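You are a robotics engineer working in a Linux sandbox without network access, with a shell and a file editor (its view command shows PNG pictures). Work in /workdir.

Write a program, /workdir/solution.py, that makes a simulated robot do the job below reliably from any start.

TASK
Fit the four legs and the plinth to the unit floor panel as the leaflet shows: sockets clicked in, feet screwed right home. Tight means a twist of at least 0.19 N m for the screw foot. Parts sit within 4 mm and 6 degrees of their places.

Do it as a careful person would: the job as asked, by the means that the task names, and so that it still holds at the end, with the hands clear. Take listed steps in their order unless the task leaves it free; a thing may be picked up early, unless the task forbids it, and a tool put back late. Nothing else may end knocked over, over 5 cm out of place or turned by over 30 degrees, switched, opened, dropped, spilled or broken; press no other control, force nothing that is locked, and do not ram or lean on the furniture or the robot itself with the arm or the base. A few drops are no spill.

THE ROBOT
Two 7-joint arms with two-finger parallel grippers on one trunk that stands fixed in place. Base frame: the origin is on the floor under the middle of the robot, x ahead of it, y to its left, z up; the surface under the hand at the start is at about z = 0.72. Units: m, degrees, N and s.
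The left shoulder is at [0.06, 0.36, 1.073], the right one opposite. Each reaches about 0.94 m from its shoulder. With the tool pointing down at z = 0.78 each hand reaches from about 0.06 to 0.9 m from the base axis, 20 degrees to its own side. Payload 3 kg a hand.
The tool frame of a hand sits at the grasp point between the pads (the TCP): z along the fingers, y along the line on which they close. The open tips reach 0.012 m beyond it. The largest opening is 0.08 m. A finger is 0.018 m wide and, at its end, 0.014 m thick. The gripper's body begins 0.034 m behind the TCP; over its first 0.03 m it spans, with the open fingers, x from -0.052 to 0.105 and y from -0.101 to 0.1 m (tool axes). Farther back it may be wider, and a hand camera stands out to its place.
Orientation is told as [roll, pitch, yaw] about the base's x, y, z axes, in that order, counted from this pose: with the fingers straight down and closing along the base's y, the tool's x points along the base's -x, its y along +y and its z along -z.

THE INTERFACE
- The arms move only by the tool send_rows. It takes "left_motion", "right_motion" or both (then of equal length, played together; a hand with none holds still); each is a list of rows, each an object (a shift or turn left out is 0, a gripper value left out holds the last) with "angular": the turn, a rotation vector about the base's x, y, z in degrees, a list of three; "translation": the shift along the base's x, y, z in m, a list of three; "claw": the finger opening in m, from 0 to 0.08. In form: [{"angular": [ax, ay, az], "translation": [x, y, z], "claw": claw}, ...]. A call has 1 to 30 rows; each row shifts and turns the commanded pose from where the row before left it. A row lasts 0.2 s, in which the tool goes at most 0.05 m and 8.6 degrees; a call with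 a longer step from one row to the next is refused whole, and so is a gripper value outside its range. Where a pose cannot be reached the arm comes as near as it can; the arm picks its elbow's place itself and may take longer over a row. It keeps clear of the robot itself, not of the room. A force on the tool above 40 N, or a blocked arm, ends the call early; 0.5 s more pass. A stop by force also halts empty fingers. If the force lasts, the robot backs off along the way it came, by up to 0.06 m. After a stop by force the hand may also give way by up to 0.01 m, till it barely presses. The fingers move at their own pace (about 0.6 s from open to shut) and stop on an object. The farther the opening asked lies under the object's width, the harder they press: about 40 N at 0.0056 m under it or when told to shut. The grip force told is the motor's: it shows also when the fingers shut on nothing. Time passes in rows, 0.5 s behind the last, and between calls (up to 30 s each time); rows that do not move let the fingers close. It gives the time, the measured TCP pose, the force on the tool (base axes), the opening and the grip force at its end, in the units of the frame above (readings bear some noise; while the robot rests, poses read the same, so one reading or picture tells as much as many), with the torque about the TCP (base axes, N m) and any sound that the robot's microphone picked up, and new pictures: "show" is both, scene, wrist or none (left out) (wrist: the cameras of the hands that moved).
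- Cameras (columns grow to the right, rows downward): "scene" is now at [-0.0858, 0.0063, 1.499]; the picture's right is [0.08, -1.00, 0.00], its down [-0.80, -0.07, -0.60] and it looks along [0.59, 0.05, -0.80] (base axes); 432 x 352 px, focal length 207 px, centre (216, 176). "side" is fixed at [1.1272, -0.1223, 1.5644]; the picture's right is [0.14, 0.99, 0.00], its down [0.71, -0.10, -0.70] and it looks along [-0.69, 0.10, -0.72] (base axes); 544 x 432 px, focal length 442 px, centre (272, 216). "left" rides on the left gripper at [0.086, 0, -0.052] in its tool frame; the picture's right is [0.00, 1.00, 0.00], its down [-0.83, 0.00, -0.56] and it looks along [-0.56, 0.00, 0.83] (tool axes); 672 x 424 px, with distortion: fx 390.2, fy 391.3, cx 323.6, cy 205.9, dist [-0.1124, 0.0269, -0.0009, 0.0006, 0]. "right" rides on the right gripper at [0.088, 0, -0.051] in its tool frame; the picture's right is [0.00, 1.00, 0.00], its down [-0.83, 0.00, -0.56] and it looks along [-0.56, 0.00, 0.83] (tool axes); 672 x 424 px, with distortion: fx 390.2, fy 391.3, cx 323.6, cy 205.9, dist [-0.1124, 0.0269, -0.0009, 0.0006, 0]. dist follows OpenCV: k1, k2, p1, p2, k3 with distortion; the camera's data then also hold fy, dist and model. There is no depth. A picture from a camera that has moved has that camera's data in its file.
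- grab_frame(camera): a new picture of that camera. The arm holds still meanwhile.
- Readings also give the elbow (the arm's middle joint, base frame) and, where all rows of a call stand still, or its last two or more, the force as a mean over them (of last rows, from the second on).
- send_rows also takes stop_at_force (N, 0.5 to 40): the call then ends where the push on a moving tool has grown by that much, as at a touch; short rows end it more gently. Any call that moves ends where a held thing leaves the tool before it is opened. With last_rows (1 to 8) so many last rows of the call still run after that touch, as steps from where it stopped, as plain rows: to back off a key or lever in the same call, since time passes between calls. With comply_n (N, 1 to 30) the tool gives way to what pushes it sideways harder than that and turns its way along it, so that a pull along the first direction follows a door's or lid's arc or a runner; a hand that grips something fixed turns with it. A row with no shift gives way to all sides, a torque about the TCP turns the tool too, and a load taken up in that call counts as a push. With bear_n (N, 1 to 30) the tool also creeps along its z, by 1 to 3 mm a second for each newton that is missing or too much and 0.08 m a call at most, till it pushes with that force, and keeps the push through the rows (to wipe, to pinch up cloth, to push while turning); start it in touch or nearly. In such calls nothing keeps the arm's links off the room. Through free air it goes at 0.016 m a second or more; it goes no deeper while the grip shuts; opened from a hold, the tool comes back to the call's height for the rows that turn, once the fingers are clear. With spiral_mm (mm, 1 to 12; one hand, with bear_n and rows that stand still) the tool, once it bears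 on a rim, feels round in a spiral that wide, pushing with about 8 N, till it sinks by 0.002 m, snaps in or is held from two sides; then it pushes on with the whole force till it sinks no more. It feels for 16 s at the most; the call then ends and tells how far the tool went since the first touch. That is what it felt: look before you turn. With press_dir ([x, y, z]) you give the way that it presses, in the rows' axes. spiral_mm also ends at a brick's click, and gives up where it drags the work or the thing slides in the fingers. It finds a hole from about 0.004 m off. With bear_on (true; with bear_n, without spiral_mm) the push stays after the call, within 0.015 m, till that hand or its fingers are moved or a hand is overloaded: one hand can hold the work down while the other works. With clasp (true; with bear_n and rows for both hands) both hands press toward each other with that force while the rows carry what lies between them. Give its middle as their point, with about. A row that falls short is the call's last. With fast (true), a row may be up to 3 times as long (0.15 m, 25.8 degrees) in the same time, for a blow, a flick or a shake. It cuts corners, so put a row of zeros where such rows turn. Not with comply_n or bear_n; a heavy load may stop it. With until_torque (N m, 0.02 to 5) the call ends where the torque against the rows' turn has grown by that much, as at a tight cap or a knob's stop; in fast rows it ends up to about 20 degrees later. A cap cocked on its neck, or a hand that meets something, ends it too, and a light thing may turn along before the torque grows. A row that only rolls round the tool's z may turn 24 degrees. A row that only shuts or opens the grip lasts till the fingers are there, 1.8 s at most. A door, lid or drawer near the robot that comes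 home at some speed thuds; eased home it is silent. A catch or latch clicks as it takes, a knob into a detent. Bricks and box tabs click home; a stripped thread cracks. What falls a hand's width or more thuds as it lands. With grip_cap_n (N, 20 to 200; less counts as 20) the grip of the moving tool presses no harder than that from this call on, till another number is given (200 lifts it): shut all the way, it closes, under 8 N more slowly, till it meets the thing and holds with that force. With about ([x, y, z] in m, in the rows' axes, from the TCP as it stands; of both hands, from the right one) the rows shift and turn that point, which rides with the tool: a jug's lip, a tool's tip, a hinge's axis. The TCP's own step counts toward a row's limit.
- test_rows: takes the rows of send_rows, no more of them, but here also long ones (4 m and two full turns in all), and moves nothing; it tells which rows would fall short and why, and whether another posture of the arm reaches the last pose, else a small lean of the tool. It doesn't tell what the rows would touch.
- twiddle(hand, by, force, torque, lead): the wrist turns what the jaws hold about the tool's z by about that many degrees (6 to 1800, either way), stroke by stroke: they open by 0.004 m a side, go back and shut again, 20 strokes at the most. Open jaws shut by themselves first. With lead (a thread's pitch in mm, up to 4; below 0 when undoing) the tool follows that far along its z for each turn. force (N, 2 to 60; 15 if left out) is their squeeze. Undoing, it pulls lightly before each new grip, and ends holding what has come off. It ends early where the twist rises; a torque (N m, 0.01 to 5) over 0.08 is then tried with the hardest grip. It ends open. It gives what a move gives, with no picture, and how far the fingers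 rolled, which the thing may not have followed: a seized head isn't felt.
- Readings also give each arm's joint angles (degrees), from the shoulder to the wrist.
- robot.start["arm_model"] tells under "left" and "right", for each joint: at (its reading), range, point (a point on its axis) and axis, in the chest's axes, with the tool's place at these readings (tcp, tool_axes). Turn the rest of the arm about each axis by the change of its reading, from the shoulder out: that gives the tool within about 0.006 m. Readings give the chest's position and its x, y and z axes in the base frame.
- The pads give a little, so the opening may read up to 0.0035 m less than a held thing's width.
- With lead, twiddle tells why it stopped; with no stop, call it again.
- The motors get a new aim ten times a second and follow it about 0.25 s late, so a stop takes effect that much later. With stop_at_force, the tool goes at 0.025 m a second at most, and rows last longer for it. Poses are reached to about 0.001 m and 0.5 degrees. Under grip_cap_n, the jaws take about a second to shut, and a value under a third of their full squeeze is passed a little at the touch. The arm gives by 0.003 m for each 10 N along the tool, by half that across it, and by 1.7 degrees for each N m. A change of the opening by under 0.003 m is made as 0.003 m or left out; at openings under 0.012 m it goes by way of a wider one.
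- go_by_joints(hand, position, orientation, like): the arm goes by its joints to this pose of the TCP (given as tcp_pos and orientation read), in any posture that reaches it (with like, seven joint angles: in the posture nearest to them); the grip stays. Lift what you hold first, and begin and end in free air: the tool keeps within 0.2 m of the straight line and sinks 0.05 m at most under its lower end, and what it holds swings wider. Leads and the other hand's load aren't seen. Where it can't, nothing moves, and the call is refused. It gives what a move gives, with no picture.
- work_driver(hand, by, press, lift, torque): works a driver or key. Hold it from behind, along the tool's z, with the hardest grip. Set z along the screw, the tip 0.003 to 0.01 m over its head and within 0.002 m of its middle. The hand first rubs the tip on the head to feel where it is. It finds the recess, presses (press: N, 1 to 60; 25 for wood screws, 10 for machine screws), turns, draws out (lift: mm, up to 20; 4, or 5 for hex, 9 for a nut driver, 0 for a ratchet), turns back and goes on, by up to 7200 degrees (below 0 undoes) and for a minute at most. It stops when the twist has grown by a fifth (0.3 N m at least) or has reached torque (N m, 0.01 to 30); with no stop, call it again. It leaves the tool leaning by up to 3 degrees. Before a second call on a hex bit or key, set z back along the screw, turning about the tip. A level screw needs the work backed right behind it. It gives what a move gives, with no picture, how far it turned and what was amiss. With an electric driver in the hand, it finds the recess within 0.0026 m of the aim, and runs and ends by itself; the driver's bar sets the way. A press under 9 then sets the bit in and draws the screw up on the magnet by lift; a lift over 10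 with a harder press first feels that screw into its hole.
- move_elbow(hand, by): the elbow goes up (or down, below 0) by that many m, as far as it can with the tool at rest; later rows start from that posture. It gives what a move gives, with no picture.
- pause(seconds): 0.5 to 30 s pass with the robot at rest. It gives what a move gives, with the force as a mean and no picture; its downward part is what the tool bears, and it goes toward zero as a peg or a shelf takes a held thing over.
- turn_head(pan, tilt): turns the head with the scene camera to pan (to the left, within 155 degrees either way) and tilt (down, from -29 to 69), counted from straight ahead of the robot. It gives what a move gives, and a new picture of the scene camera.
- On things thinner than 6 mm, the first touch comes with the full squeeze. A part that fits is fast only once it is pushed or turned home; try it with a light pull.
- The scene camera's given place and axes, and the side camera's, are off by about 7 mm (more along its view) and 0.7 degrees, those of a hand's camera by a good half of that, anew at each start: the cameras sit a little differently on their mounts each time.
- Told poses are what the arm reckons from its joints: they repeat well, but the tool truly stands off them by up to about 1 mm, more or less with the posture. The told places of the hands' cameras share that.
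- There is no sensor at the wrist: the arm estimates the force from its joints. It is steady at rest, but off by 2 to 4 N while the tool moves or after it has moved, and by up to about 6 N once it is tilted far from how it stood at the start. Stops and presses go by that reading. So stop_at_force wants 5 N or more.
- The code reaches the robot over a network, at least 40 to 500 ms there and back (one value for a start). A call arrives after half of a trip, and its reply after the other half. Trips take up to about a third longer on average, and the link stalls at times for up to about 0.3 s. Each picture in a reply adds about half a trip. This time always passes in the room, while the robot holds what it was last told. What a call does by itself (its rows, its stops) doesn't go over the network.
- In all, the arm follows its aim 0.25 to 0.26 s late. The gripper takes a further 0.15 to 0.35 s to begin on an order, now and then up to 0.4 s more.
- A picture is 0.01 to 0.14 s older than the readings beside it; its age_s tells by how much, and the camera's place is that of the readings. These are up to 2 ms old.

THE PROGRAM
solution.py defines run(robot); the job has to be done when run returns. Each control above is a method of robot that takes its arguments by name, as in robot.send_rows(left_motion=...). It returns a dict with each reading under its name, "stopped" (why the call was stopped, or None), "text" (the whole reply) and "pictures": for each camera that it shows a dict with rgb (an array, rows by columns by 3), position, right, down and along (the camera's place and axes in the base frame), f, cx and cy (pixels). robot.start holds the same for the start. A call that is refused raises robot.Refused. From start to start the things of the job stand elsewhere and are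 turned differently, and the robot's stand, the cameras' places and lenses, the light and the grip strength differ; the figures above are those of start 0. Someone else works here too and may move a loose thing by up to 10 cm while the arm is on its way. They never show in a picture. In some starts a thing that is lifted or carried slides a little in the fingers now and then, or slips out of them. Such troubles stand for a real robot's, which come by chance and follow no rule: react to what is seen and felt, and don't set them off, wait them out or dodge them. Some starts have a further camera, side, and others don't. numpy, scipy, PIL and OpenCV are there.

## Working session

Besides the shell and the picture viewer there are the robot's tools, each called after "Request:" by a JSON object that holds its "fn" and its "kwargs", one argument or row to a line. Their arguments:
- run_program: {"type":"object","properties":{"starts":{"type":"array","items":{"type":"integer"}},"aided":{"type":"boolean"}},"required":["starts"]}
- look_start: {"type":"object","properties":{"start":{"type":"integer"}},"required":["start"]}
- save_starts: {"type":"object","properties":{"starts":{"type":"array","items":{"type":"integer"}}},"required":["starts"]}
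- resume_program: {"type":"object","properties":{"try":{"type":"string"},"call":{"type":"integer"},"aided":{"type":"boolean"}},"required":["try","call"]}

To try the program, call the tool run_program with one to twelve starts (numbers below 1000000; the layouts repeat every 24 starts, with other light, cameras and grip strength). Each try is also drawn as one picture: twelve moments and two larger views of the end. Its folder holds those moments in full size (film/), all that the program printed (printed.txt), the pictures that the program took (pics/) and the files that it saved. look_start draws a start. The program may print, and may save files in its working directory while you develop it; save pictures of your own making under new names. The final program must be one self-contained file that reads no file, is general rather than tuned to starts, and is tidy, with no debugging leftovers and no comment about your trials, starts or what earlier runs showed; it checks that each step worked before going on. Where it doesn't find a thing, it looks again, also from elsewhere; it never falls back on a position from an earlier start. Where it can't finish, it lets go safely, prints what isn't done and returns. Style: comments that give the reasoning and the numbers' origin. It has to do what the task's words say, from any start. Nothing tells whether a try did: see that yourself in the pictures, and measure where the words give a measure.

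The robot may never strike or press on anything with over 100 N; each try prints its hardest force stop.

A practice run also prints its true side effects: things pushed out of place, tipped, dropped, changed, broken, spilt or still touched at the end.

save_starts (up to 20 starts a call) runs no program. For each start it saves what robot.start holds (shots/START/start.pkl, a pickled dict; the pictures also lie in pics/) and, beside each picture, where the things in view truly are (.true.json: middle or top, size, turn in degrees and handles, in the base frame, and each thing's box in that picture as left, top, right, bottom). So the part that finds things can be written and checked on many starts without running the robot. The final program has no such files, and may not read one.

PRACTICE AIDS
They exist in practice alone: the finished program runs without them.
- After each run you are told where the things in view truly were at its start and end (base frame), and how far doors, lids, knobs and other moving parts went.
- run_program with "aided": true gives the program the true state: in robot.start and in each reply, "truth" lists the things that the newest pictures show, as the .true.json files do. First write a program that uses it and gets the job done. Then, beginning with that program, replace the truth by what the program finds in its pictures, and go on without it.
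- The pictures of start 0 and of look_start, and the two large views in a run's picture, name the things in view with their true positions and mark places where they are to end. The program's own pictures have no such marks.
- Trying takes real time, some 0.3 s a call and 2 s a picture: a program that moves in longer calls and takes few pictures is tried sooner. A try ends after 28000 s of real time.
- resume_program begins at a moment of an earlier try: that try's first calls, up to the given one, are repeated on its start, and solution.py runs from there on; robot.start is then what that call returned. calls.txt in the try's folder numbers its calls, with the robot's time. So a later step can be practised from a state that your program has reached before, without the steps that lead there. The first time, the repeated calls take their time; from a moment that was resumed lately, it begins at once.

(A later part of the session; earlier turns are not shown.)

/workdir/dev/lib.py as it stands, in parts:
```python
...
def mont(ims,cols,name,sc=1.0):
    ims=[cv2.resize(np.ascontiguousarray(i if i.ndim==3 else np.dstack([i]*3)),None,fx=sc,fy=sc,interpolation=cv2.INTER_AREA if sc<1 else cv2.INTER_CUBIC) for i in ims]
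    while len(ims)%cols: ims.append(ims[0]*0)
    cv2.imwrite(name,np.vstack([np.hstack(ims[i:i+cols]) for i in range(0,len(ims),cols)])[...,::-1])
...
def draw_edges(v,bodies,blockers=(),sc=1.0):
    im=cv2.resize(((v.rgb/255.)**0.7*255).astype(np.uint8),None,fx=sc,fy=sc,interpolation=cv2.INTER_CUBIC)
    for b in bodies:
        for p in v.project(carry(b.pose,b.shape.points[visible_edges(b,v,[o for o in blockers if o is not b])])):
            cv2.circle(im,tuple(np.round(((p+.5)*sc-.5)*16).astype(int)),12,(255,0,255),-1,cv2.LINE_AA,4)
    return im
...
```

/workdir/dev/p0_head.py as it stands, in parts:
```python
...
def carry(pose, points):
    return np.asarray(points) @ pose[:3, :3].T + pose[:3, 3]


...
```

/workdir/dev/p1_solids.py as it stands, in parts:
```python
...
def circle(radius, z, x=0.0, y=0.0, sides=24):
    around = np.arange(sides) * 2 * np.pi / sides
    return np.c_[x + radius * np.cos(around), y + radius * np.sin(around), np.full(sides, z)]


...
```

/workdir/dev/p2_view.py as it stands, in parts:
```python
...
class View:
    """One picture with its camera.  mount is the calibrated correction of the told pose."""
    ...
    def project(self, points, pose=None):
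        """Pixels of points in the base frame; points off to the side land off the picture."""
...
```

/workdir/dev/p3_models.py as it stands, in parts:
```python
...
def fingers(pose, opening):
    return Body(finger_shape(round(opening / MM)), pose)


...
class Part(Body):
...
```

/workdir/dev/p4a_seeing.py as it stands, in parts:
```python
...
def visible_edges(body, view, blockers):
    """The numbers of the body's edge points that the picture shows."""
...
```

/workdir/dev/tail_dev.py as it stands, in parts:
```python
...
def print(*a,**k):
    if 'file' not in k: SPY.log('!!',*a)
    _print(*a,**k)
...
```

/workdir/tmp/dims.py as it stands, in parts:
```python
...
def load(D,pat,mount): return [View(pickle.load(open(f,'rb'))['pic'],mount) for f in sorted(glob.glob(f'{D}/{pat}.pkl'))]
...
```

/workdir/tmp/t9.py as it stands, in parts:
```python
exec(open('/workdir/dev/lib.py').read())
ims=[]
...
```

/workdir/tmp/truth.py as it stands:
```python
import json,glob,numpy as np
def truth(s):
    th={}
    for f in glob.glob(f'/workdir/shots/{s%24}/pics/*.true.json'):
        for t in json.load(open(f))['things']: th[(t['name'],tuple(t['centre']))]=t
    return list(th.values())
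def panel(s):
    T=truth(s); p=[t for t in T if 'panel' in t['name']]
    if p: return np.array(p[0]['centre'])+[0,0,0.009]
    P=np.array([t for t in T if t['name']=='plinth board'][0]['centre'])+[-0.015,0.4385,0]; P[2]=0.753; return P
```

Request:
{"fn": "run_program", "kwargs": {
  "starts": [0,1,6],
  "aided": true
}}

```text
start 0: the program ran to its end; ended at 284 s after 167 calls; force stops 0; side effects: none; picture: runs/014_start0/film.png
truly, at the start (base frame, m): leg tube middle [0.341, -0.226, 0.791], turned 156.0 degrees; leg tube middle [0.458, -0.248, 0.791], turned -90.0 degrees; leg tube middle [0.533, -0.248, 0.791], turned -90.0 degrees; leg tube middle [0.608, -0.248, 0.791], turned -90.0 degrees; plinth clip middle [0.633, 0.425, 0.745], turned 141.0 degrees; plinth clip middle [0.632, 0.304, 0.745], turned -172.0 degrees; plinth board middle [0.488, -0.401, 0.804], turned -90.0 degrees; leg socket middle [0.327, 0.504, 0.749], turned 123.0 degrees; screw foot middle [0.358, -0.325, 0.762], turned -90.0 degrees; leg socket middle [0.378, 0.332, 0.757], turned -90.0 degrees; screw foot middle [0.44, -0.325, 0.762], turned -90.0 degrees; leg socket middle [0.488, 0.427, 0.757], turned -90.0 degrees; screw foot middle [0.522, -0.325, 0.762], turned -90.0 degrees; leg socket middle [0.488, 0.332, 0.757], turned -90.0 degrees; screw foot middle [0.666, -0.314, 0.738], turned 0.0 degrees; unit floor panel middle [0.473, 0.037, 0.744], turned -90.0 degrees
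truly, at the end (base frame, m): leg tube middle [0.341, -0.226, 0.791], turned 156.0 degrees; leg tube middle [0.458, -0.248, 0.791], turned -90.0 degrees; leg tube middle [0.533, -0.248, 0.791], turned -90.0 degrees; leg tube middle [0.608, -0.248, 0.791], turned -90.0 degrees; plinth clip middle [0.633, 0.425, 0.745], turned 141.0 degrees; plinth clip middle [0.632, 0.304, 0.745], turned -172.0 degrees; plinth board middle [0.488, -0.402, 0.804], turned -90.0 degrees; leg socket middle [0.391, 0.222, 0.763], turned 90.0 degrees; screw foot middle [0.358, -0.325, 0.762], turned -90.0 degrees; leg socket middle [0.555, 0.222, 0.763], turned -90.0 degrees; screw foot middle [0.44, -0.325, 0.762], turned -90.0 degrees; leg socket middle [0.555, -0.118, 0.763], turned 90.0 degrees; screw foot middle [0.522, -0.325, 0.762], turned -90.0 degrees; leg socket middle [0.391, -0.118, 0.763], turned -90.0 degrees; screw foot middle [0.666, -0.314, 0.738], turned 0.0 degrees
truly, parts that move: vice handle turns from 0 (shut) to 5040 (open) degrees: 1440 at the start, 1440 to 1440 on the way, 1440 at the end
Stopping: dev stop.
fitted 4 calls 167 t 284 real 386 cpu 29

start 1: the program ran to its end; ended at 554 s after 426 calls; force stops 0; side effects: none; picture: runs/014_start1/film.png
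truly, at the start (base frame, m): leg tube middle [0.583, -0.098, 0.791], turned -90.0 degrees; leg tube middle [0.658, -0.098, 0.791], turned -90.0 degrees; leg tube middle [0.733, -0.098, 0.791], turned -90.0 degrees; leg tube middle [0.528, -0.098, 0.791], turned -58.0 degrees; plinth clip middle [0.829, 0.638, 0.744], turned -167.0 degrees; plinth clip middle [0.839, 0.449, 0.745], turned -91.0 degrees; plinth board middle [0.688, -0.252, 0.804], turned -90.0 degrees; leg socket middle [0.549, 0.637, 0.748], turned -127.0 degrees; screw foot middle [0.511, -0.195, 0.76], turned -176.0 degrees; leg socket middle [0.578, 0.482, 0.757], turned -90.0 degrees; screw foot middle [0.64, -0.175, 0.762], turned -90.0 degrees; leg socket middle [0.688, 0.577, 0.757], turned -90.0 degrees; screw foot middle [0.722, -0.175, 0.762], turned -90.0 degrees; leg socket middle [0.688, 0.482, 0.757], turned -90.0 degrees; screw foot middle [0.804, -0.175, 0.762], turned -90.0 degrees; unit floor panel middle [0.673, 0.187, 0.744], turned -90.0 degrees
truly, at the end (base frame, m): leg tube middle [0.583, -0.098, 0.791], turned -90.0 degrees; leg tube middle [0.658, -0.098, 0.791], turned -90.0 degrees; leg tube middle [0.733, -0.098, 0.791], turned -90.0 degrees; leg tube middle [0.528, -0.098, 0.791], turned -58.0 degrees; plinth clip middle [0.825, 0.654, 0.737], turned 177.0 degrees; plinth clip middle [0.839, 0.449, 0.745], turned -91.0 degrees; plinth board middle [0.688, -0.252, 0.804], turned -90.0 degrees; leg socket middle [0.591, 0.371, 0.763], turned -90.0 degrees; screw foot middle [0.511, -0.195, 0.76], turned -176.0 degrees; leg socket middle [0.755, 0.372, 0.764], turned -90.0 degrees; screw foot middle [0.64, -0.175, 0.762], turned -90.0 degrees; leg socket middle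 [0.755, 0.032, 0.762], turned -90.0 degrees; screw foot middle [0.722, -0.175, 0.762], turned -90.0 degrees; leg socket middle [0.591, 0.032, 0.763], turned -90.0 degrees; screw foot middle [0.804, -0.175, 0.762], turned -90.0 degrees
truly, parts that move: vice handle turns from 0 (shut) to 5040 (open) degrees: 1440 at the start, 1440 to 1440 on the way, 1440 at the end
Trying again: the socket slipped out of the left hand.
Stopping: dev stop.
fitted 4 calls 426 t 554 real 995 cpu 31

start 6: the program ran to its end; ended at 339 s after 226 calls; force stops 0; side effects: none; picture: runs/014_start6/film.png
truly, at the start (base frame, m): leg tube middle [0.633, -0.148, 0.791], turned -90.0 degrees; leg tube middle [0.708, -0.148, 0.791], turned -90.0 degrees; leg tube middle [0.783, -0.148, 0.791], turned -90.0 degrees; leg tube middle [0.858, -0.148, 0.791], turned -90.0 degrees; plinth clip middle [0.817, 0.571, 0.745], turned 18.0 degrees; plinth clip middle [0.84, 0.422, 0.745], turned -26.0 degrees; plinth board middle [0.738, -0.302, 0.804], turned -90.0 degrees; leg socket middle [0.628, 0.527, 0.757], turned -90.0 degrees; screw foot middle [0.608, -0.225, 0.762], turned -90.0 degrees; leg socket middle [0.628, 0.432, 0.757], turned -90.0 degrees; screw foot middle [0.562, -0.148, 0.76], turned -68.0 degrees; leg socket middle [0.727, 0.609, 0.74], turned 92.0 degrees; screw foot middle [0.772, -0.225, 0.762], turned -90.0 degrees; leg socket middle [0.738, 0.432, 0.757], turned -90.0 degrees; screw foot middle [0.89, -0.226, 0.761], turned -6.0 degrees; unit floor panel middle [0.723, 0.137, 0.744], turned -90.0 degrees
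truly, at the end (base frame, m): leg tube middle [0.633, -0.148, 0.791], turned -90.0 degrees; leg tube middle [0.708, -0.148, 0.791], turned -90.0 degrees; leg tube middle [0.783, -0.148, 0.791], turned -90.0 degrees; leg tube middle [0.858, -0.148, 0.791], turned -90.0 degrees; plinth clip middle [0.817, 0.571, 0.745], turned 18.0 degrees; plinth clip middle [0.84, 0.422, 0.745], turned -26.0 degrees; plinth board middle [0.738, -0.302, 0.804], turned -90.0 degrees; leg socket middle [0.641, -0.018, 0.763], turned 90.0 degrees; screw foot middle [0.608, -0.225, 0.762], turned -90.0 degrees; leg socket middle [0.642, 0.322, 0.762], turned 90.0 degrees; screw foot middle [0.562, -0.148, 0.76], turned -68.0 degrees; leg socket middle [0.805, -0.018, 0.762], turned -90.0 degrees; screw foot middle [0.772, -0.225, 0.762], turned -90.0 degrees; leg socket middle [0.806, 0.322, 0.764], turned -90.0 degrees; screw foot middle [0.89, -0.227, 0.761], turned -7.0 degrees
truly, parts that move: vice handle turns from 0 (shut) to 5040 (open) degrees: 1440 at the start, 1440 to 1440 on the way, 1440 at the end
Stopping: dev stop.
fitted 4 calls 226 t 339 real 510 cpu 28
```

```bash
cd /workdir; cat runs/014_start0/log.txt | cut -c1-170; echo; cut -c1-170 runs/014_start1/log.txt | head -150
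```

```text
  64   95s    get_bearings missing {}
  64   95s == FIT socket 0 real 99
  64   95s   plan left direct from [ 13.9 390.5   3.8] tilt 0 tool 0/0 c1.9 w40
  68  122s    come_to socket q0.50 moved [ 0.3  0.9 -0.5] [ 0.5 -0.5 -0.1] err[ 0.   1.  -0.7] tilt 1/0
  73  129s    settled [-0.3 -0.   0.8] [-0.3 -0.2 -0. ]
  75  134s    taken w40.0
  78  139s    measure socket q0.33 moved [ 0.1 -1.3 -1.7] [ 2.   1.  -0.6] err[ 0.5 -1.1 -2.6] tilt 2/1
  78  139s    sight [-0.4 -0.   0.1] hold [-0.6  1.  34.5]
  81  142s    settled [ 0.2  0.3 -0.5] [ 0.4 -0.1  0. ]
  82  144s     . send_rows stopped in row 6 (left hand): the force on the tool changed by as much as was asked; the commanded pose now li 
  82  144s    lowered False [ 0.9 -0.6  6.8] [ 0.3 -0.2  0.7]
  85  147s    measure socket q0.35 moved [-0.   0.2 -0.3] [ 1.   0.2 -0.2] err[ 0.7  0.4 -0.5] tilt 1/2
  85  147s    sight [-0.6  0.1  0.1] hold [-0.1  0.9 34.9]
  86  149s    settled [ 0.1 -0.1 -0. ] [ 0.1 -0.1 -0.3]
  87  151s     . send_rows stopped in row 7 (left hand): the force on the tool changed by as much as was asked; the commanded pose now li 
  87  151s    lowered False [0.6 0.2 6.6] [ 0.2 -0.2  0.8]
  91  155s    settled [-0.1 -0.   0.5] [-0.2  0.1  0.1]
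  92  157s     . send_rows stopped in row 9 (left hand): the force on the tool changed by as much as was asked; the commanded pose now li 
  92  157s    lowered False [0.5 0.2 3.7] [ 0.3 -0.  -0.5]
  93  160s     . send_rows  ['heard: snap']
  94  162s    click True
  97  167s    attempt socket q0.52 moved [ 1.  -0.6  0. ] [-0.2  0.6  0.2] err[-0.1 -0.2 -1.5] tilt 1/1
  97  167s == FIT socket 1 real 190
  97  167s   plan left direct from [ 14.1 295.7   3.7] tilt 1 tool 1/0 c1.9 w40
 100  172s    come_to socket q0.57 moved [-0.3 -0.7 -0.2] [-0.7 -0.3 -0. ] err[-0.5 -0.4 -0.5] tilt 0/0
 105  178s    settled [ 1.   0.  -0.9] [0.2 0.  0.2]
 107  183s    taken w40.0
 109  185s    measure socket q0.35 moved [ 0.2 -0.4 -0.6] [ 2.8  0.8 -0.7] err[ 0.7 -0.7 -2.5] tilt 3/0
 109  185s    sight [-0.1  0.3 -0.3] hold [ 0.6 -0.1 36. ]
 112  189s    settled [ 0.2 -0.4  0.8] [-0.4 -0.3  0.1]
 113  192s     . send_rows stopped in row 10 (left hand): the force on the tool changed by as much as was asked; the commanded pose now l 
 113  192s    lowered False [0.6 0.2 3.2] [ 0.2  0.4 -0.2]
 114  194s     . send_rows  ['heard: snap']
 115  196s    click True
 118  201s    attempt socket q0.55 moved [ 0.1 -0.3  1. ] [-1.5  0.5 -0.1] err[ 0.4  0.1 -0.9] tilt 2/1
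 118  201s == FIT socket 2 real 241
 118  201s   plan left direct from [-95.7 295.3   3.6] tilt 1 tool 16/15 c3.1 w40
 121  205s    come_to socket q0.54 moved [-0.6 -0.4 -0.2] [-0.4  0.2  0. ] err[-0.6 -0.3 -0.7] tilt 0/0
 125  211s    settled [-0.1  0.1 -0.1] [-0.1  0.1  0.2]
 127  216s    taken w40.0
 129  218s    measure socket q0.37 moved [0.1 0.8 0.8] [-0.  -1.2  0.8] err[-0.3  0.  -0.2] tilt 1/0
 129  218s    sight [-0.5  0.4 -0. ] hold [-7.7  0.5 31.7]
 132  222s    settled [ 0.6  0.7 -0. ] [-0.   0.3 -0.2]
 133  224s     . send_rows stopped in row 8 (left hand): the force on the tool changed by as much as was asked; the commanded pose now li 
 133  224s    lowered False [0.4 0.2 5.9] [-0.1 -0.1  0.2]
 136  228s    measure socket q0.36 moved [ 0.3 -0.2  0. ] [ 0.   0.1 -0.1] err[-0.2 -0.2 -0.9] tilt 0/1
 136  228s    sight [-0.2  0.3  0. ] hold [-7.8  0.8 31.6]
 139  232s    settled [-0.3 -0.1  0.6] [ 0.   0.1 -0.3]
 140  235s     . send_rows stopped in row 10 (left hand): the force on the tool changed by as much as was asked; the commanded pose now l 
 140  235s    lowered False [ 0.8 -0.1  2.7] [ 0.  -0.3  0.4]
 141  237s     . send_rows  ['heard: snap']
 142  239s    click True
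 145  244s    attempt socket q0.55 moved [ 0.4 -0.4 -0.1] [0.6 0.2 0. ] err[ 0.1  0.2 -1.6] tilt 1/0
 145  244s == FIT socket 3 real 329
 145  244s   plan left direct from [-147.4  466.7   -4.1] tilt 59 tool 44/15 c4.0 w40
 149  250s    come_to socket q0.45 moved [ 0.7 -1.  -0.6] [1.5 1.1 0. ] err[ 0.4 -1.5 -0.8] tilt 57/58
 152  255s    settled [0.  0.2 0.2] [-0.  -0.   0.1]
 154  259s    taken w40.0
 157  265s    measure socket q0.40 moved [-0.1 -1.2 -0.6] [ 0.   0.6 -0.3] err[-0.4 -1.1 -2.7] tilt 1/1
 157  265s    sight [-0.3  0.2  0.1] hold [-10.   -0.3  32.6]
 160  269s    settled [ 0.2 -0.2  0.5] [ 0.   0.3 -0. ]
 161  272s     . send_rows stopped in row 10 (left hand): the force on the tool changed by as much as was asked; the commanded pose now l 
 161  272s    lowered False [0.3 0.6 2.1] [-0.5  0.2 -0.2]
 162  274s     . send_rows  ['heard: snap']
 163  276s    click True
 166  282s    attempt socket q0.53 moved [ 0.1  0.  -0.2] [-0.   0.2  0.1] err[-0.2  0.3 -1.7] tilt 0/0
 166  282s == FIT tube 2 real 385
 166  282s !! Stopping: dev stop.

  65   95s    get_bearings missing {}
  65   95s == FIT socket 0 real 102
  65   95s   plan left direct from [ 14.5 390.    3.1] tilt 0 tool 15/15 c2.6 w40
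  69  120s    come_to socket q0.61 moved [-0.5 -0.7  0.5] [ 0.3 -0.1  0.1] err[ 0.  -1.3  0.8] tilt 0/0
  74  127s    settled [ 0.8  0.1 -0. ] [0.3 0.3 0.1]
  76  131s    taken w39.6
  79  135s    measure socket q0.52 moved [-0.2  1.1  0.8] [ 0.4 -0.2  0. ] err[-0.6  0.5  1.3] tilt 1/0
  79  135s    sight [-0.7 -0.1  0.3] hold [ 9.7 -0.1 35.2]
  81  137s    settled [-0.1 -0.2  0. ] [-0.4 -0.1 -0.3]
  82  140s     . send_rows stopped in row 10 (left hand): the force on the tool changed by as much as was asked; the commanded pose now l 
  82  140s    lowered False [0.2 0.2 3. ] [ 0.1  0.  -0. ]
  83  143s     . send_rows  ['heard: snap']
  84  144s    click True
  87  150s    attempt socket q0.63 moved [ 0.2 -0.8  0.9] [-0.1  0.3 -0.3] err[-0.1 -0.4  0.1] tilt 0/0
  87  150s == FIT socket 1 real 163
  87  150s   plan left direct from [ 14.5 294.9   3.2] tilt 0 tool 0/0 c2.0 w40
  90  154s    come_to socket q0.57 moved [-0.6 -0.4  0.1] [ 0.3 -0.3  0.3] err[-0.1 -1.1  0.5] tilt 0/0
  95  161s    settled [-0.6  0.2 -0. ] [0.1 0.2 0. ]
  97  165s     . send_rows stopped in row 11 (left hand): the held thing left the tool; the commanded pose is now the measured one 
  97  165s !! Trying again: the socket slipped out of the left hand.
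 109  187s    look_round missing {}
 109  187s   plan left direct from [ 14.7 296.5   3. ] tilt 0 tool 0/0 c2.0 w40
 112  191s    come_to socket q0.58 moved [-0.6 -0.6  0.5] [ 0.3 -0.5 -0.1] err[ 0.2 -0.8  0.7] tilt 0/0
 117  198s    settled [ 0.   0.2 -0. ] [-0.3 -0.  -0.3]
 119  202s    taken w40.0
 121  204s    measure socket q0.50 moved [ 0.2 -0.8  1.1] [-0.8 -1.4  1.1] err[ 0.2 -1.4  0.8] tilt 2/0
 121  204s    sight [-0.6 -1.1  0.3] hold [-1.1  0.7 34.4]
 124  208s    settled [ 0.1  0.2 -0.2] [ 0.  -0.2  0.2]
 125  210s     . send_rows stopped in row 9 (left hand): the force on the tool changed by as much as was asked; the commanded pose now li 
 125  210s    lowered False [ 0.6 -0.7  5.4] [ 0.2 -0.1  0.7]
 128  213s    measure socket q0.51 moved [-0.7  0.5  0.2] [ 1.1  2.  -1.6] err[-0.7 -1.   1.6] tilt 2/2
 128  213s    sight [-1.1 -0.2  0.5] hold [-0.2 -0.7 34.3]
 131  216s    settled [-0.6 -0.3 -0.5] [ 0.1 -0.4 -0.2]
 132  218s     . send_rows stopped in row 8 (left hand): the force on the tool changed by as much as was asked; the commanded pose now li 
 132  218s    lowered False [-0.  -0.1  5.2] [-0.5 -0.  -0.5]
 136  223s    settled [ 0.2  0.2 -0.1] [-0.4  0.1  0.7]
 137  224s     . send_rows stopped in row 3 (left hand): the force on the tool changed by as much as was asked; the commanded pose now li 
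 137  224s    lowered False [-0.1 -0.   7.9] [-0.5  0.1  0.6]
 141  228s    settled [-0.7 -0.1 -1.1] [ 0.4 -0.2 -0.3]
 142  230s     . send_rows stopped in row 7 (left hand): the force on the tool changed by as much as was asked; the commanded pose now li 
 142  230s    lowered False [-0.5 -0.2  6.8] [-0.1 -0.1  0.5]
 146  233s    settled [-0.2 -0.4 -0.3] [-0.2  0.4 -0.3]
 147  235s     . send_rows stopped in row 6 (left hand): the force on the tool changed by as much as was asked; the commanded pose now li 
 147  235s    lowered False [-0.1 -0.2  7.5] [ 0.2 -0.3 -0.7]
 151  238s    settled [-0.4  0.2 -0.6] [-0.4  0.  -0.1]
 152  240s     . send_rows stopped in row 8 (left hand): the force on the tool changed by as much as was asked; the commanded pose now li 
 152  240s    lowered False [0.4 0.1 5.5] [0.  0.1 0.6]
 156  243s    settled [-0.2  0.4 -0.1] [ 0.2  0.1 -0.1]
 157  245s     . send_rows stopped in row 6 (left hand): the force on the tool changed by as much as was asked; the commanded pose now li 
 157  245s    lowered False [ 0.6 -0.1  7. ] [ 0.2 -0.2 -1.2]
 161  248s    settled [ 0.1 -0.4 -1.2] [ 0.2 -0.2  0.3]
 162  250s     . send_rows stopped in row 5 (left hand): the force on the tool changed by as much as was asked; the commanded pose now li 
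 162  250s    lowered False [-0.1 -0.3  7.4] [ 0.2 -0.1  0.6]
 165  252s    measure socket q0.50 moved [-0.4 -1.  -0.3] [-2.3  0.3 -0.4] err[-0.7 -2.1  1.6] tilt 2/1
 165  252s    sight [-1.3 -0.7  0.5] hold [-1.9 -1.3 34.6]
 168  255s    settled [ 0.1 -0.3 -0. ] [ 0.2 -0.1 -0.1]
 169  257s     . send_rows stopped in row 7 (left hand): the force on the tool changed by as much as was asked; the commanded pose now li 
 169  257s    lowered False [ 0.3 -0.6  7.7] [ 0.2 -0.1 -0.1]
 173  260s    settled [-0.5  0.7  0.5] [-0.1 -0.3 -0.2]
 174  262s     . send_rows stopped in row 6 (left hand): the force on the tool changed by as much as was asked; the commanded pose now li 
 174  262s    lowered False [-1.  -0.9  7.6] [-0.1 -0.3 -0.2]
 178  265s    settled [ 0.3 -0.7  0.3] [-0.1 -0.3 -0.1]
 179  267s     . send_rows stopped in row 6 (left hand): the force on the tool changed by as much as was asked; the commanded pose now li 
 179  267s    lowered False [ 0.3 -0.6  8.7] [-0.  -0.1 -0.1]
 182  269s    settled [-0.1  0.1  0. ] [-0.1  0.4  0.3]
 183  271s     . send_rows stopped in row 6 (left hand): the force on the tool changed by as much as was asked; the commanded pose now li 
 183  271s    lowered False [-0.5 -1.2  7.6] [-0.  -0.1  0.3]
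 185  273s    settled [-0.  -0.2 -0.1] [-0.  -0.1 -0.1]
 186  275s     . send_rows stopped in row 8 (left hand): the force on the tool changed by as much as was asked; the commanded pose now li 
 186  275s    lowered False [ 0.3 -0.1  5.4] [-0.   0.   0.2]
 190  278s    settled [-0.3 -1.2  0.2] [-0.   0.   0.3]
 191  280s     . send_rows stopped in row 5 (left hand): the force on the tool changed by as much as was asked; the commanded pose now li 
 191  280s    lowered False [-0.4 -0.8  8.5] [-0.   0.   0.3]
 195  283s    settled [-0.4 -0.4 -0.4] [0.1 0.  0.1]
 196  285s     . send_rows stopped in row 7 (left hand): the force on the tool changed by as much as was asked; the commanded pose now li 
 196  285s    lowered False [-0.5  0.2  7.1] [0.1 0.  0.1]
 200  288s    settled [-0.3  0.6  0.3] [-0.   0.   0.1]
 201  290s     . send_rows stopped in row 6 (left hand): the force on the tool changed by as much as was asked; the commanded pose now li 
 201  290s    lowered False [ 0.  -0.5  8.6] [0.1 0.  0.1]
 205  293s    settled [-0.6  0.2  0.6] [-0.   0.   0.3]
 206  295s     . send_rows stopped in row 7 (left hand): the force on the tool changed by as much as was asked; the commanded pose now li 
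 206  295s    lowered False [ 0.3 -0.6  8.6] [0.1 0.  0.3]
 210  298s    settled [ 0.5 -0.4  0.2] [-0.  0.  0.]
 211  300s     . send_rows stopped in row 7 (left hand): the force on the tool changed by as much as was asked; the commanded pose now li 
 211  300s    lowered False [ 0.4 -0.5  8.7] [-0.  0.  0.]
 215  303s    settled [-0.1  0.5  0.6] [-0.   0.   0.3]
 216  305s     . send_rows stopped in row 7 (left hand): the force on the tool changed by as much as was asked; the commanded pose now li 
 216  305s    lowered False [-0.2  0.7  8.5] [-0.   0.  -0.2]
 220  308s    settled [-0.   0.3  0.6] [-0.   0.   0.1]
 221  310s     . send_rows stopped in row 7 (left hand): the force on the tool changed by as much as was asked; the commanded pose now li 
 221  310s    lowered False [-0.   0.1  8. ] [-0.   0.   0.1]
 225  313s    settled [0.4 0.6 0.5] [-0.   0.  -0.2]
 226  316s     . send_rows stopped in row 10 (left hand): the force on the tool changed by as much as was asked; the commanded pose now l 
 226  316s    lowered False [1.  0.2 3.9] [0.1 0.  0.4]
 228  319s     . send_rows  ['heard: snap']
 229  321s    click True
 232  326s    attempt socket q0.61 moved [0.2 0.6 1.6] [-1.1 -0.4 -0.1] err[-0.7 -0.6  0. ] tilt 1/1
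 232  326s == FIT socket 2 real 513
 232  326s   plan left direct from [-95.6 295.    2.7] tilt 0 tool 0/0 c2.0 w40
 235  330s    come_to socket q0.61 moved [-0.5 -0.1  0.7] [-0.2 -0.1  0. ] err[-0.1 -0.8  0.5] tilt 0/0
 238  335s    settled [0.2 0.1 0.2] [ 0.2 -0.2  0.4]
 240  339s    taken w40.0
 242  342s    measure socket q0.43 moved [-0.1 -0.4  1.5] [-1.4  0.1 -0.3] err[ 0.2 -0.4  1.6] tilt 1/0
 242  342s    sight [-0.8 -0.5  0.4] hold [-2.7 -0.3 36.9]
 245  346s    settled [-0.2 -0.5 -0.3] [ 0.1 -0.3 -0.1]
 246  348s     . send_rows stopped in row 7 (left hand): the force on the tool changed by as much as was asked; the commanded pose now li 
 246  348s    lowered False [-0.2 -0.2  6.8] [ 0.1  0.  -0.1]
 249  351s    measure socket q0.42 moved [-1.   2.4  2.8] [-2.  -0.3  0.1] err[-0.4 -1.5  1.5] tilt 2/2
 249  351s    sight [-0.9 -0.3  0.7] hold [-2.1 -0.2 36.4]
 250  352s    settled [0.3 0.2 0. ] [-0.   0.1  0.1]
 251  355s     . send_rows stopped in row 10 (left hand): the force on the tool changed by as much as was asked; the commanded pose now l 
 251  355s    lowered False [1.  0.1 6.3] [-0.1  0.4  0.1]
 255  358s    settled [ 0.6 -0.2 -0.1] [0.1 0.2 0. ]
 256  360s     . send_rows stopped in row 7 (left hand): the force on the tool changed by as much as was asked; the commanded pose now li 
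 256  360s    lowered False [0.2 0.1 5.9] [-0.  -0.5  0. ]
 260  363s    settled [0.2 0.  0.3] [-0.1  0.  -0.3]
 261  365s     . send_rows stopped in row 7 (left hand): the force on the tool changed by as much as was asked; the commanded pose now li 
 261  365s    lowered False [0.9 0.6 6.4] [0.2 0.1 0.1]
 265  368s    settled [-0.1  0.2 -0.2] [-0.3  0.1 -0.2]
 266  370s     . send_rows stopped in row 7 (left hand): the force on the tool changed by as much as was asked; the commanded pose now li 
 266  370s    lowered False [ 0.4 -0.5  6.3] [ 0.1  0.1 -0.2]
 270  373s    settled [ 0.   0.2 -0.3] [-0.1 -0.4 -0.3]
 271  375s     . send_rows stopped in row 7 (left hand): the force on the tool changed by as much as was asked; the commanded pose now li 
 271  375s    lowered False [-0.1  0.6  6.4] [ 0.3  0.  -0.2]
 275  378s    settled [-0.2  0.   0.5] [-0.2 -0.1  0. ]
 276  380s     . send_rows stopped in row 8 (left hand): the force on the tool changed by as much as was asked; the commanded pose now li 
 276  380s    lowered False [0.5 0.  6.2] [0.2 0.1 0. ]
 280  384s    settled [0.3 0.2 0.6] [-0.2  0.   0. ]
 281  386s     . send_rows stopped in row 8 (left hand): the force on the tool changed by as much as was asked; the commanded pose now li 
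 281  386s    lowered False [ 0.5 -0.4  5. ] [-0.4  0.1  0.7]
 284  388s    measure socket q0.40 moved [-0.9  1.7  2.2] [-3.7 -0.  -0.8] err[-0.4 -1.9  1.4] tilt 4/2
 284  388s    sight [-0.9 -0.2  0.6] hold [-2.5 -0.4 36.7]
 287  392s    settled [ 0.5  0.1 -0.8] [ 0.1 -0.3  0.2]
 288  394s     . send_rows stopped in row 9 (left hand): the force on the tool changed by as much as was asked; the commanded pose now li 
 288  394s    lowered False [-0.2 -0.4  2.6] [ 0.1 -0.  -0.5]
 290  398s     . send_rows  ['heard: snap']
 291  400s    click True
 294  404s    attempt socket q0.64 moved [0.1 0.7 1.2] [-2.3 -0.1  0.1] err[-0.4 -1.  -0.3] tilt 2/2
 294  404s == FIT socket 3 real 675
 294  404s   plan left direct from [-125.5  451.1   -6.9] tilt 25 tool 25/0 c2.9 w40
 297  409s    come_to socket q0.49 moved [-0.5 -0.3  0.8] [ 0.6 -0.2 -0.2] err[-1.  -0.9  0.1] tilt 24/24
 302  415s    settled [-0.   0.1 -0.5] [ 0.2 -0.2 -0. ]
 304  420s    taken w40.0
 307  423s    measure socket q0.49 moved [-0.3 -0.5  1.6] [-0.8  0.2 -0.2] err[-0.3 -1.3  1. ] tilt 1/0
 307  423s    sight [-1.2  0.1  0.5] hold [-0.8 -0.4 33.9]
 310  427s    settled [-0.4  1.  -0.6] [-0.4  0.4  0.1]
 311  429s     . send_rows stopped in row 8 (left hand): the force on the tool changed by as much as was asked; the commanded pose now li 
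 311  429s    lowered False [0.3 0.3 5.1] [ 0.1 -0.   0.5]
 314  432s    measure socket q0.38 moved [ 0.1  2.  -3.5] [ 9.9  0.2 -0.5] err[-0.7  0.2 -1.2] tilt 10/3
 314  432s    sight [-1.1  0.1  0.4] hold [-1.4  0.8 34.8]
```

```bash
cd /workdir; cat >> dev/lib.py <<'E'
def load_view(f):
    d=pickle.load(open(f,'rb')); v=View(d['pic']); v.pose=d['pose']; v.fingers=fingers(d['fingers'],d['opening']); v.d=d; v.tool=d['fingers']
    v.parts=[Part(*b) for b in d['bodies']]; v.others=[Part(*b) for b in d['others']]; return v
E
cat > tmp/v.py <<'E'
exec(open('/workdir/dev/lib.py').read())
# v.py cols scale files : draws the fitted edges
cols,sc=int(sys.argv[1]),float(sys.argv[2]); ims=[]
for f in sys.argv[3:]:
    v=load_view(f); im=draw_edges(v,v.parts[:1],sc=sc)
    for p in v.project(carry(v.fingers.pose,v.fingers.shape.points)): cv2.circle(im,tuple(np.round((p+.5)*sc-.5).astype(int)),0,(0,200,0),-1)
    cv2.putText(im,f.split('/')[-2][4:]+' '+f.split('/')[-1][:-4],(5,15),0,0.5,(255,0,0)); ims.append(im)
mont(ims,cols,'/workdir/tmp/a.png')
E
python3 tmp/v.py 2 1.3 runs/014_start0/v0078* runs/014_start0/v0109* runs/014_start1/v0121* runs/014_start1/v0242*
```

```text
(no output)
```

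View /workdir/tmp/a.png

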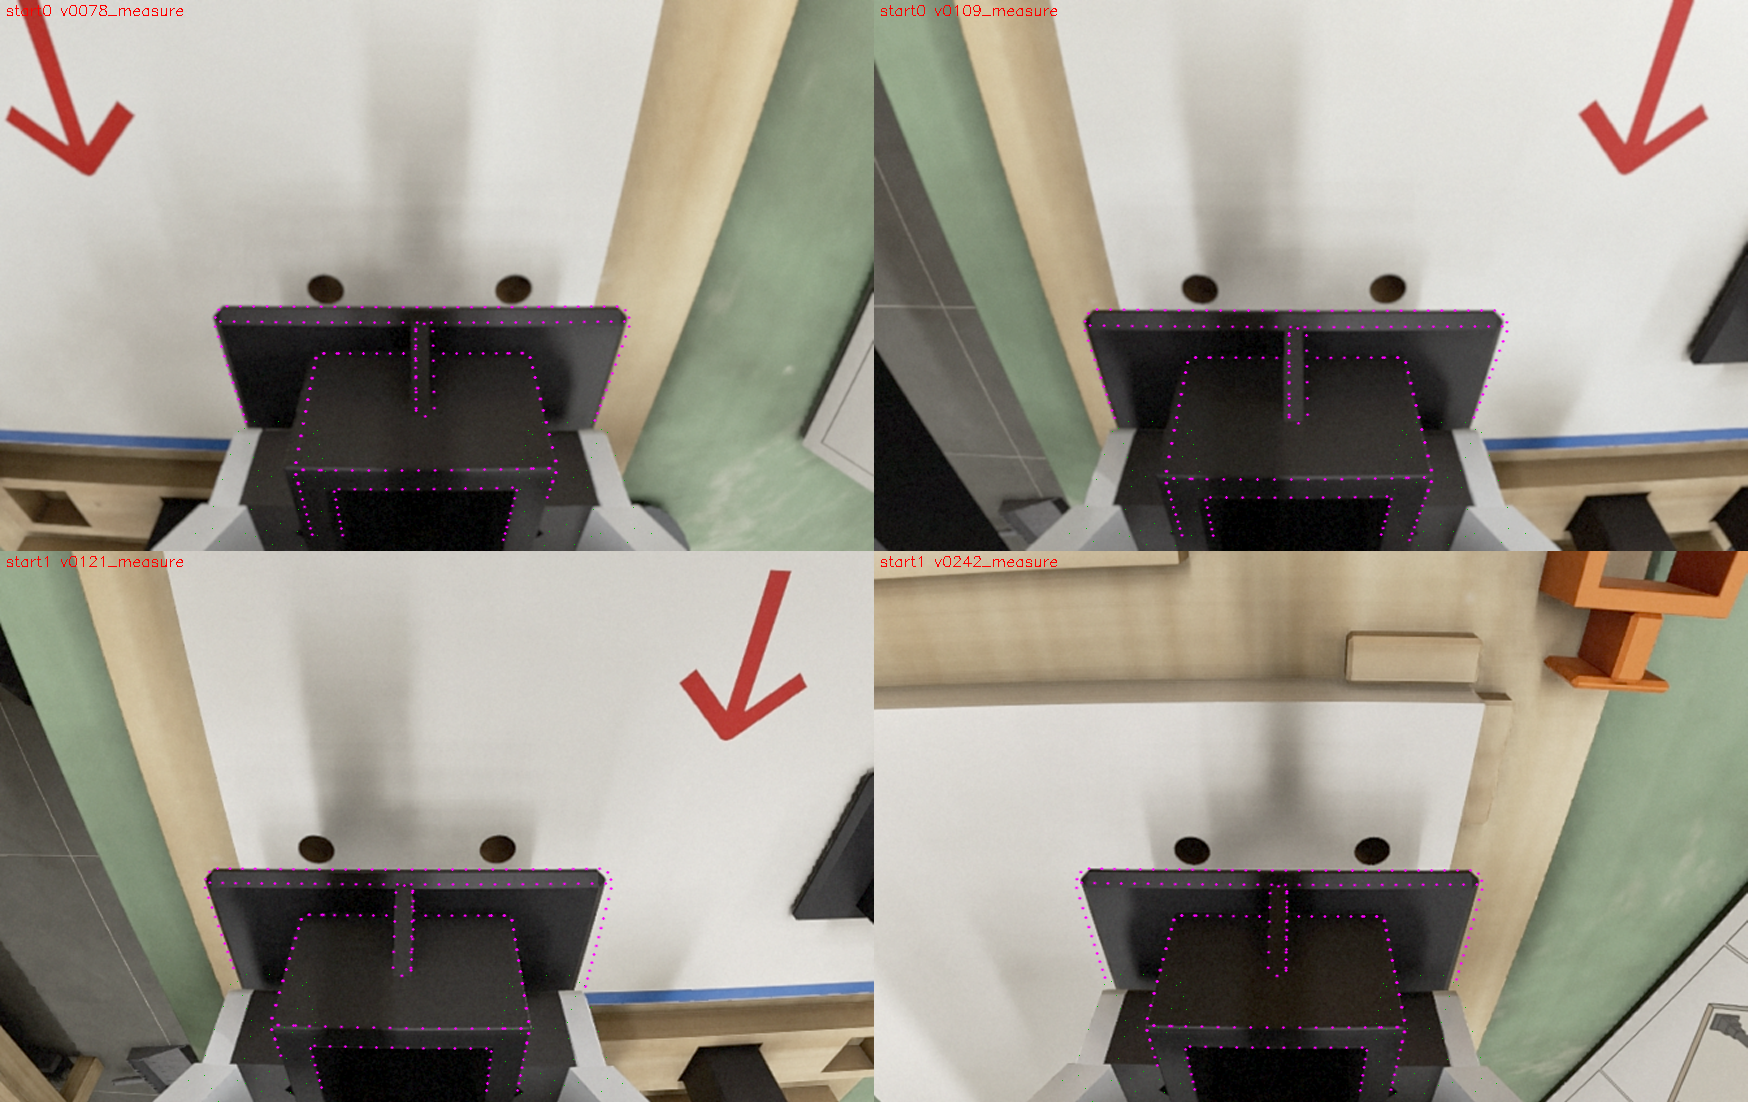

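```bash
cd /workdir; python3 - <<'E'
import sys; sys.path.insert(0,'tmp'); import truth as TR
seen=set()
for s in (0,1,2,10):
  for t in TR.truth(s):
    if t['tilt']==0 and t['yaw']==-90 and t['name'] not in seen: seen.add(t['name']); print(t)
E
cat > tmp/z.py <<'E'
exec(open('/workdir/dev/lib.py').read())
cols,sc,half=int(sys.argv[1]),float(sys.argv[2]),int(sys.argv[3]); ims=[]
for f in sys.argv[4:]:
    v=load_view(f); p=v.parts[0]
    im=cv2.resize(((v.rgb/255.)**0.5*255).astype(np.uint8),None,fx=sc,fy=sc,interpolation=cv2.INTER_CUBIC)
    for q in v.project(carry(p.pose,p.shape.points[visible_edges(p,v,[])])): cv2.circle(im,tuple(np.round(((q+.5)*sc-.5)*16).astype(int)),16,(255,0,255),-1,cv2.LINE_AA,4)
    c=v.project(p.centre)*sc; ims.append(cv2.getRectSubPix(im,(int(2*half*sc),int(1.6*half*sc)),(float(c[0]),float(c[1]))))
mont(ims,cols,'/workdir/tmp/a.png')
E
python3 tmp/z.py 2 3.6 125 runs/014_start0/v0068* runs/014_start0/v0097* runs/014_start0/v0149* runs/014_start1/v0297*
```

```text
{'name': 'leg tube', 'centre': [0.458, -0.248, 0.791], 'size': [0.028, 0.028, 0.112], 'yaw': -90.0, 'tilt': 0, 'foot_top_z': [0.735, 0.847], 'box': [-30, 60, -24, 73]}
{'name': 'plinth board', 'centre': [0.488, -0.401, 0.804], 'size': [0.027, 0.296, 0.138], 'yaw': -90.0, 'tilt': 0, 'foot_top_z': [0.735, 0.873]}
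{'name': 'screw foot', 'centre': [0.358, -0.325, 0.762], 'size': [0.056, 0.056, 0.05], 'yaw': -90.0, 'tilt': 0, 'foot_top_z': [0.737, 0.787]}
{'name': 'leg socket', 'centre': [0.378, 0.332, 0.757], 'size': [0.056, 0.076, 0.041], 'yaw': -90.0, 'tilt': 0, 'foot_top_z': [0.737, 0.778], 'box': [628, -18, 675, 0]}
{'name': 'unit floor panel', 'centre': [0.473, 0.037, 0.744], 'size': [0.46, 0.264, 0.018], 'yaw': -90.0, 'tilt': 0, 'foot_top_z': [0.735, 0.753], 'box': [-26, -21, 598, 203]}
{'name': 'plinth clip', 'centre': [0.746, 0.477, 0.745], 'size': [0.057, 0.038, 0.02], 'yaw': -90.0, 'tilt': 0, 'foot_top_z': [0.735, 0.755], 'box': [566, 157, 628, 193]}
```

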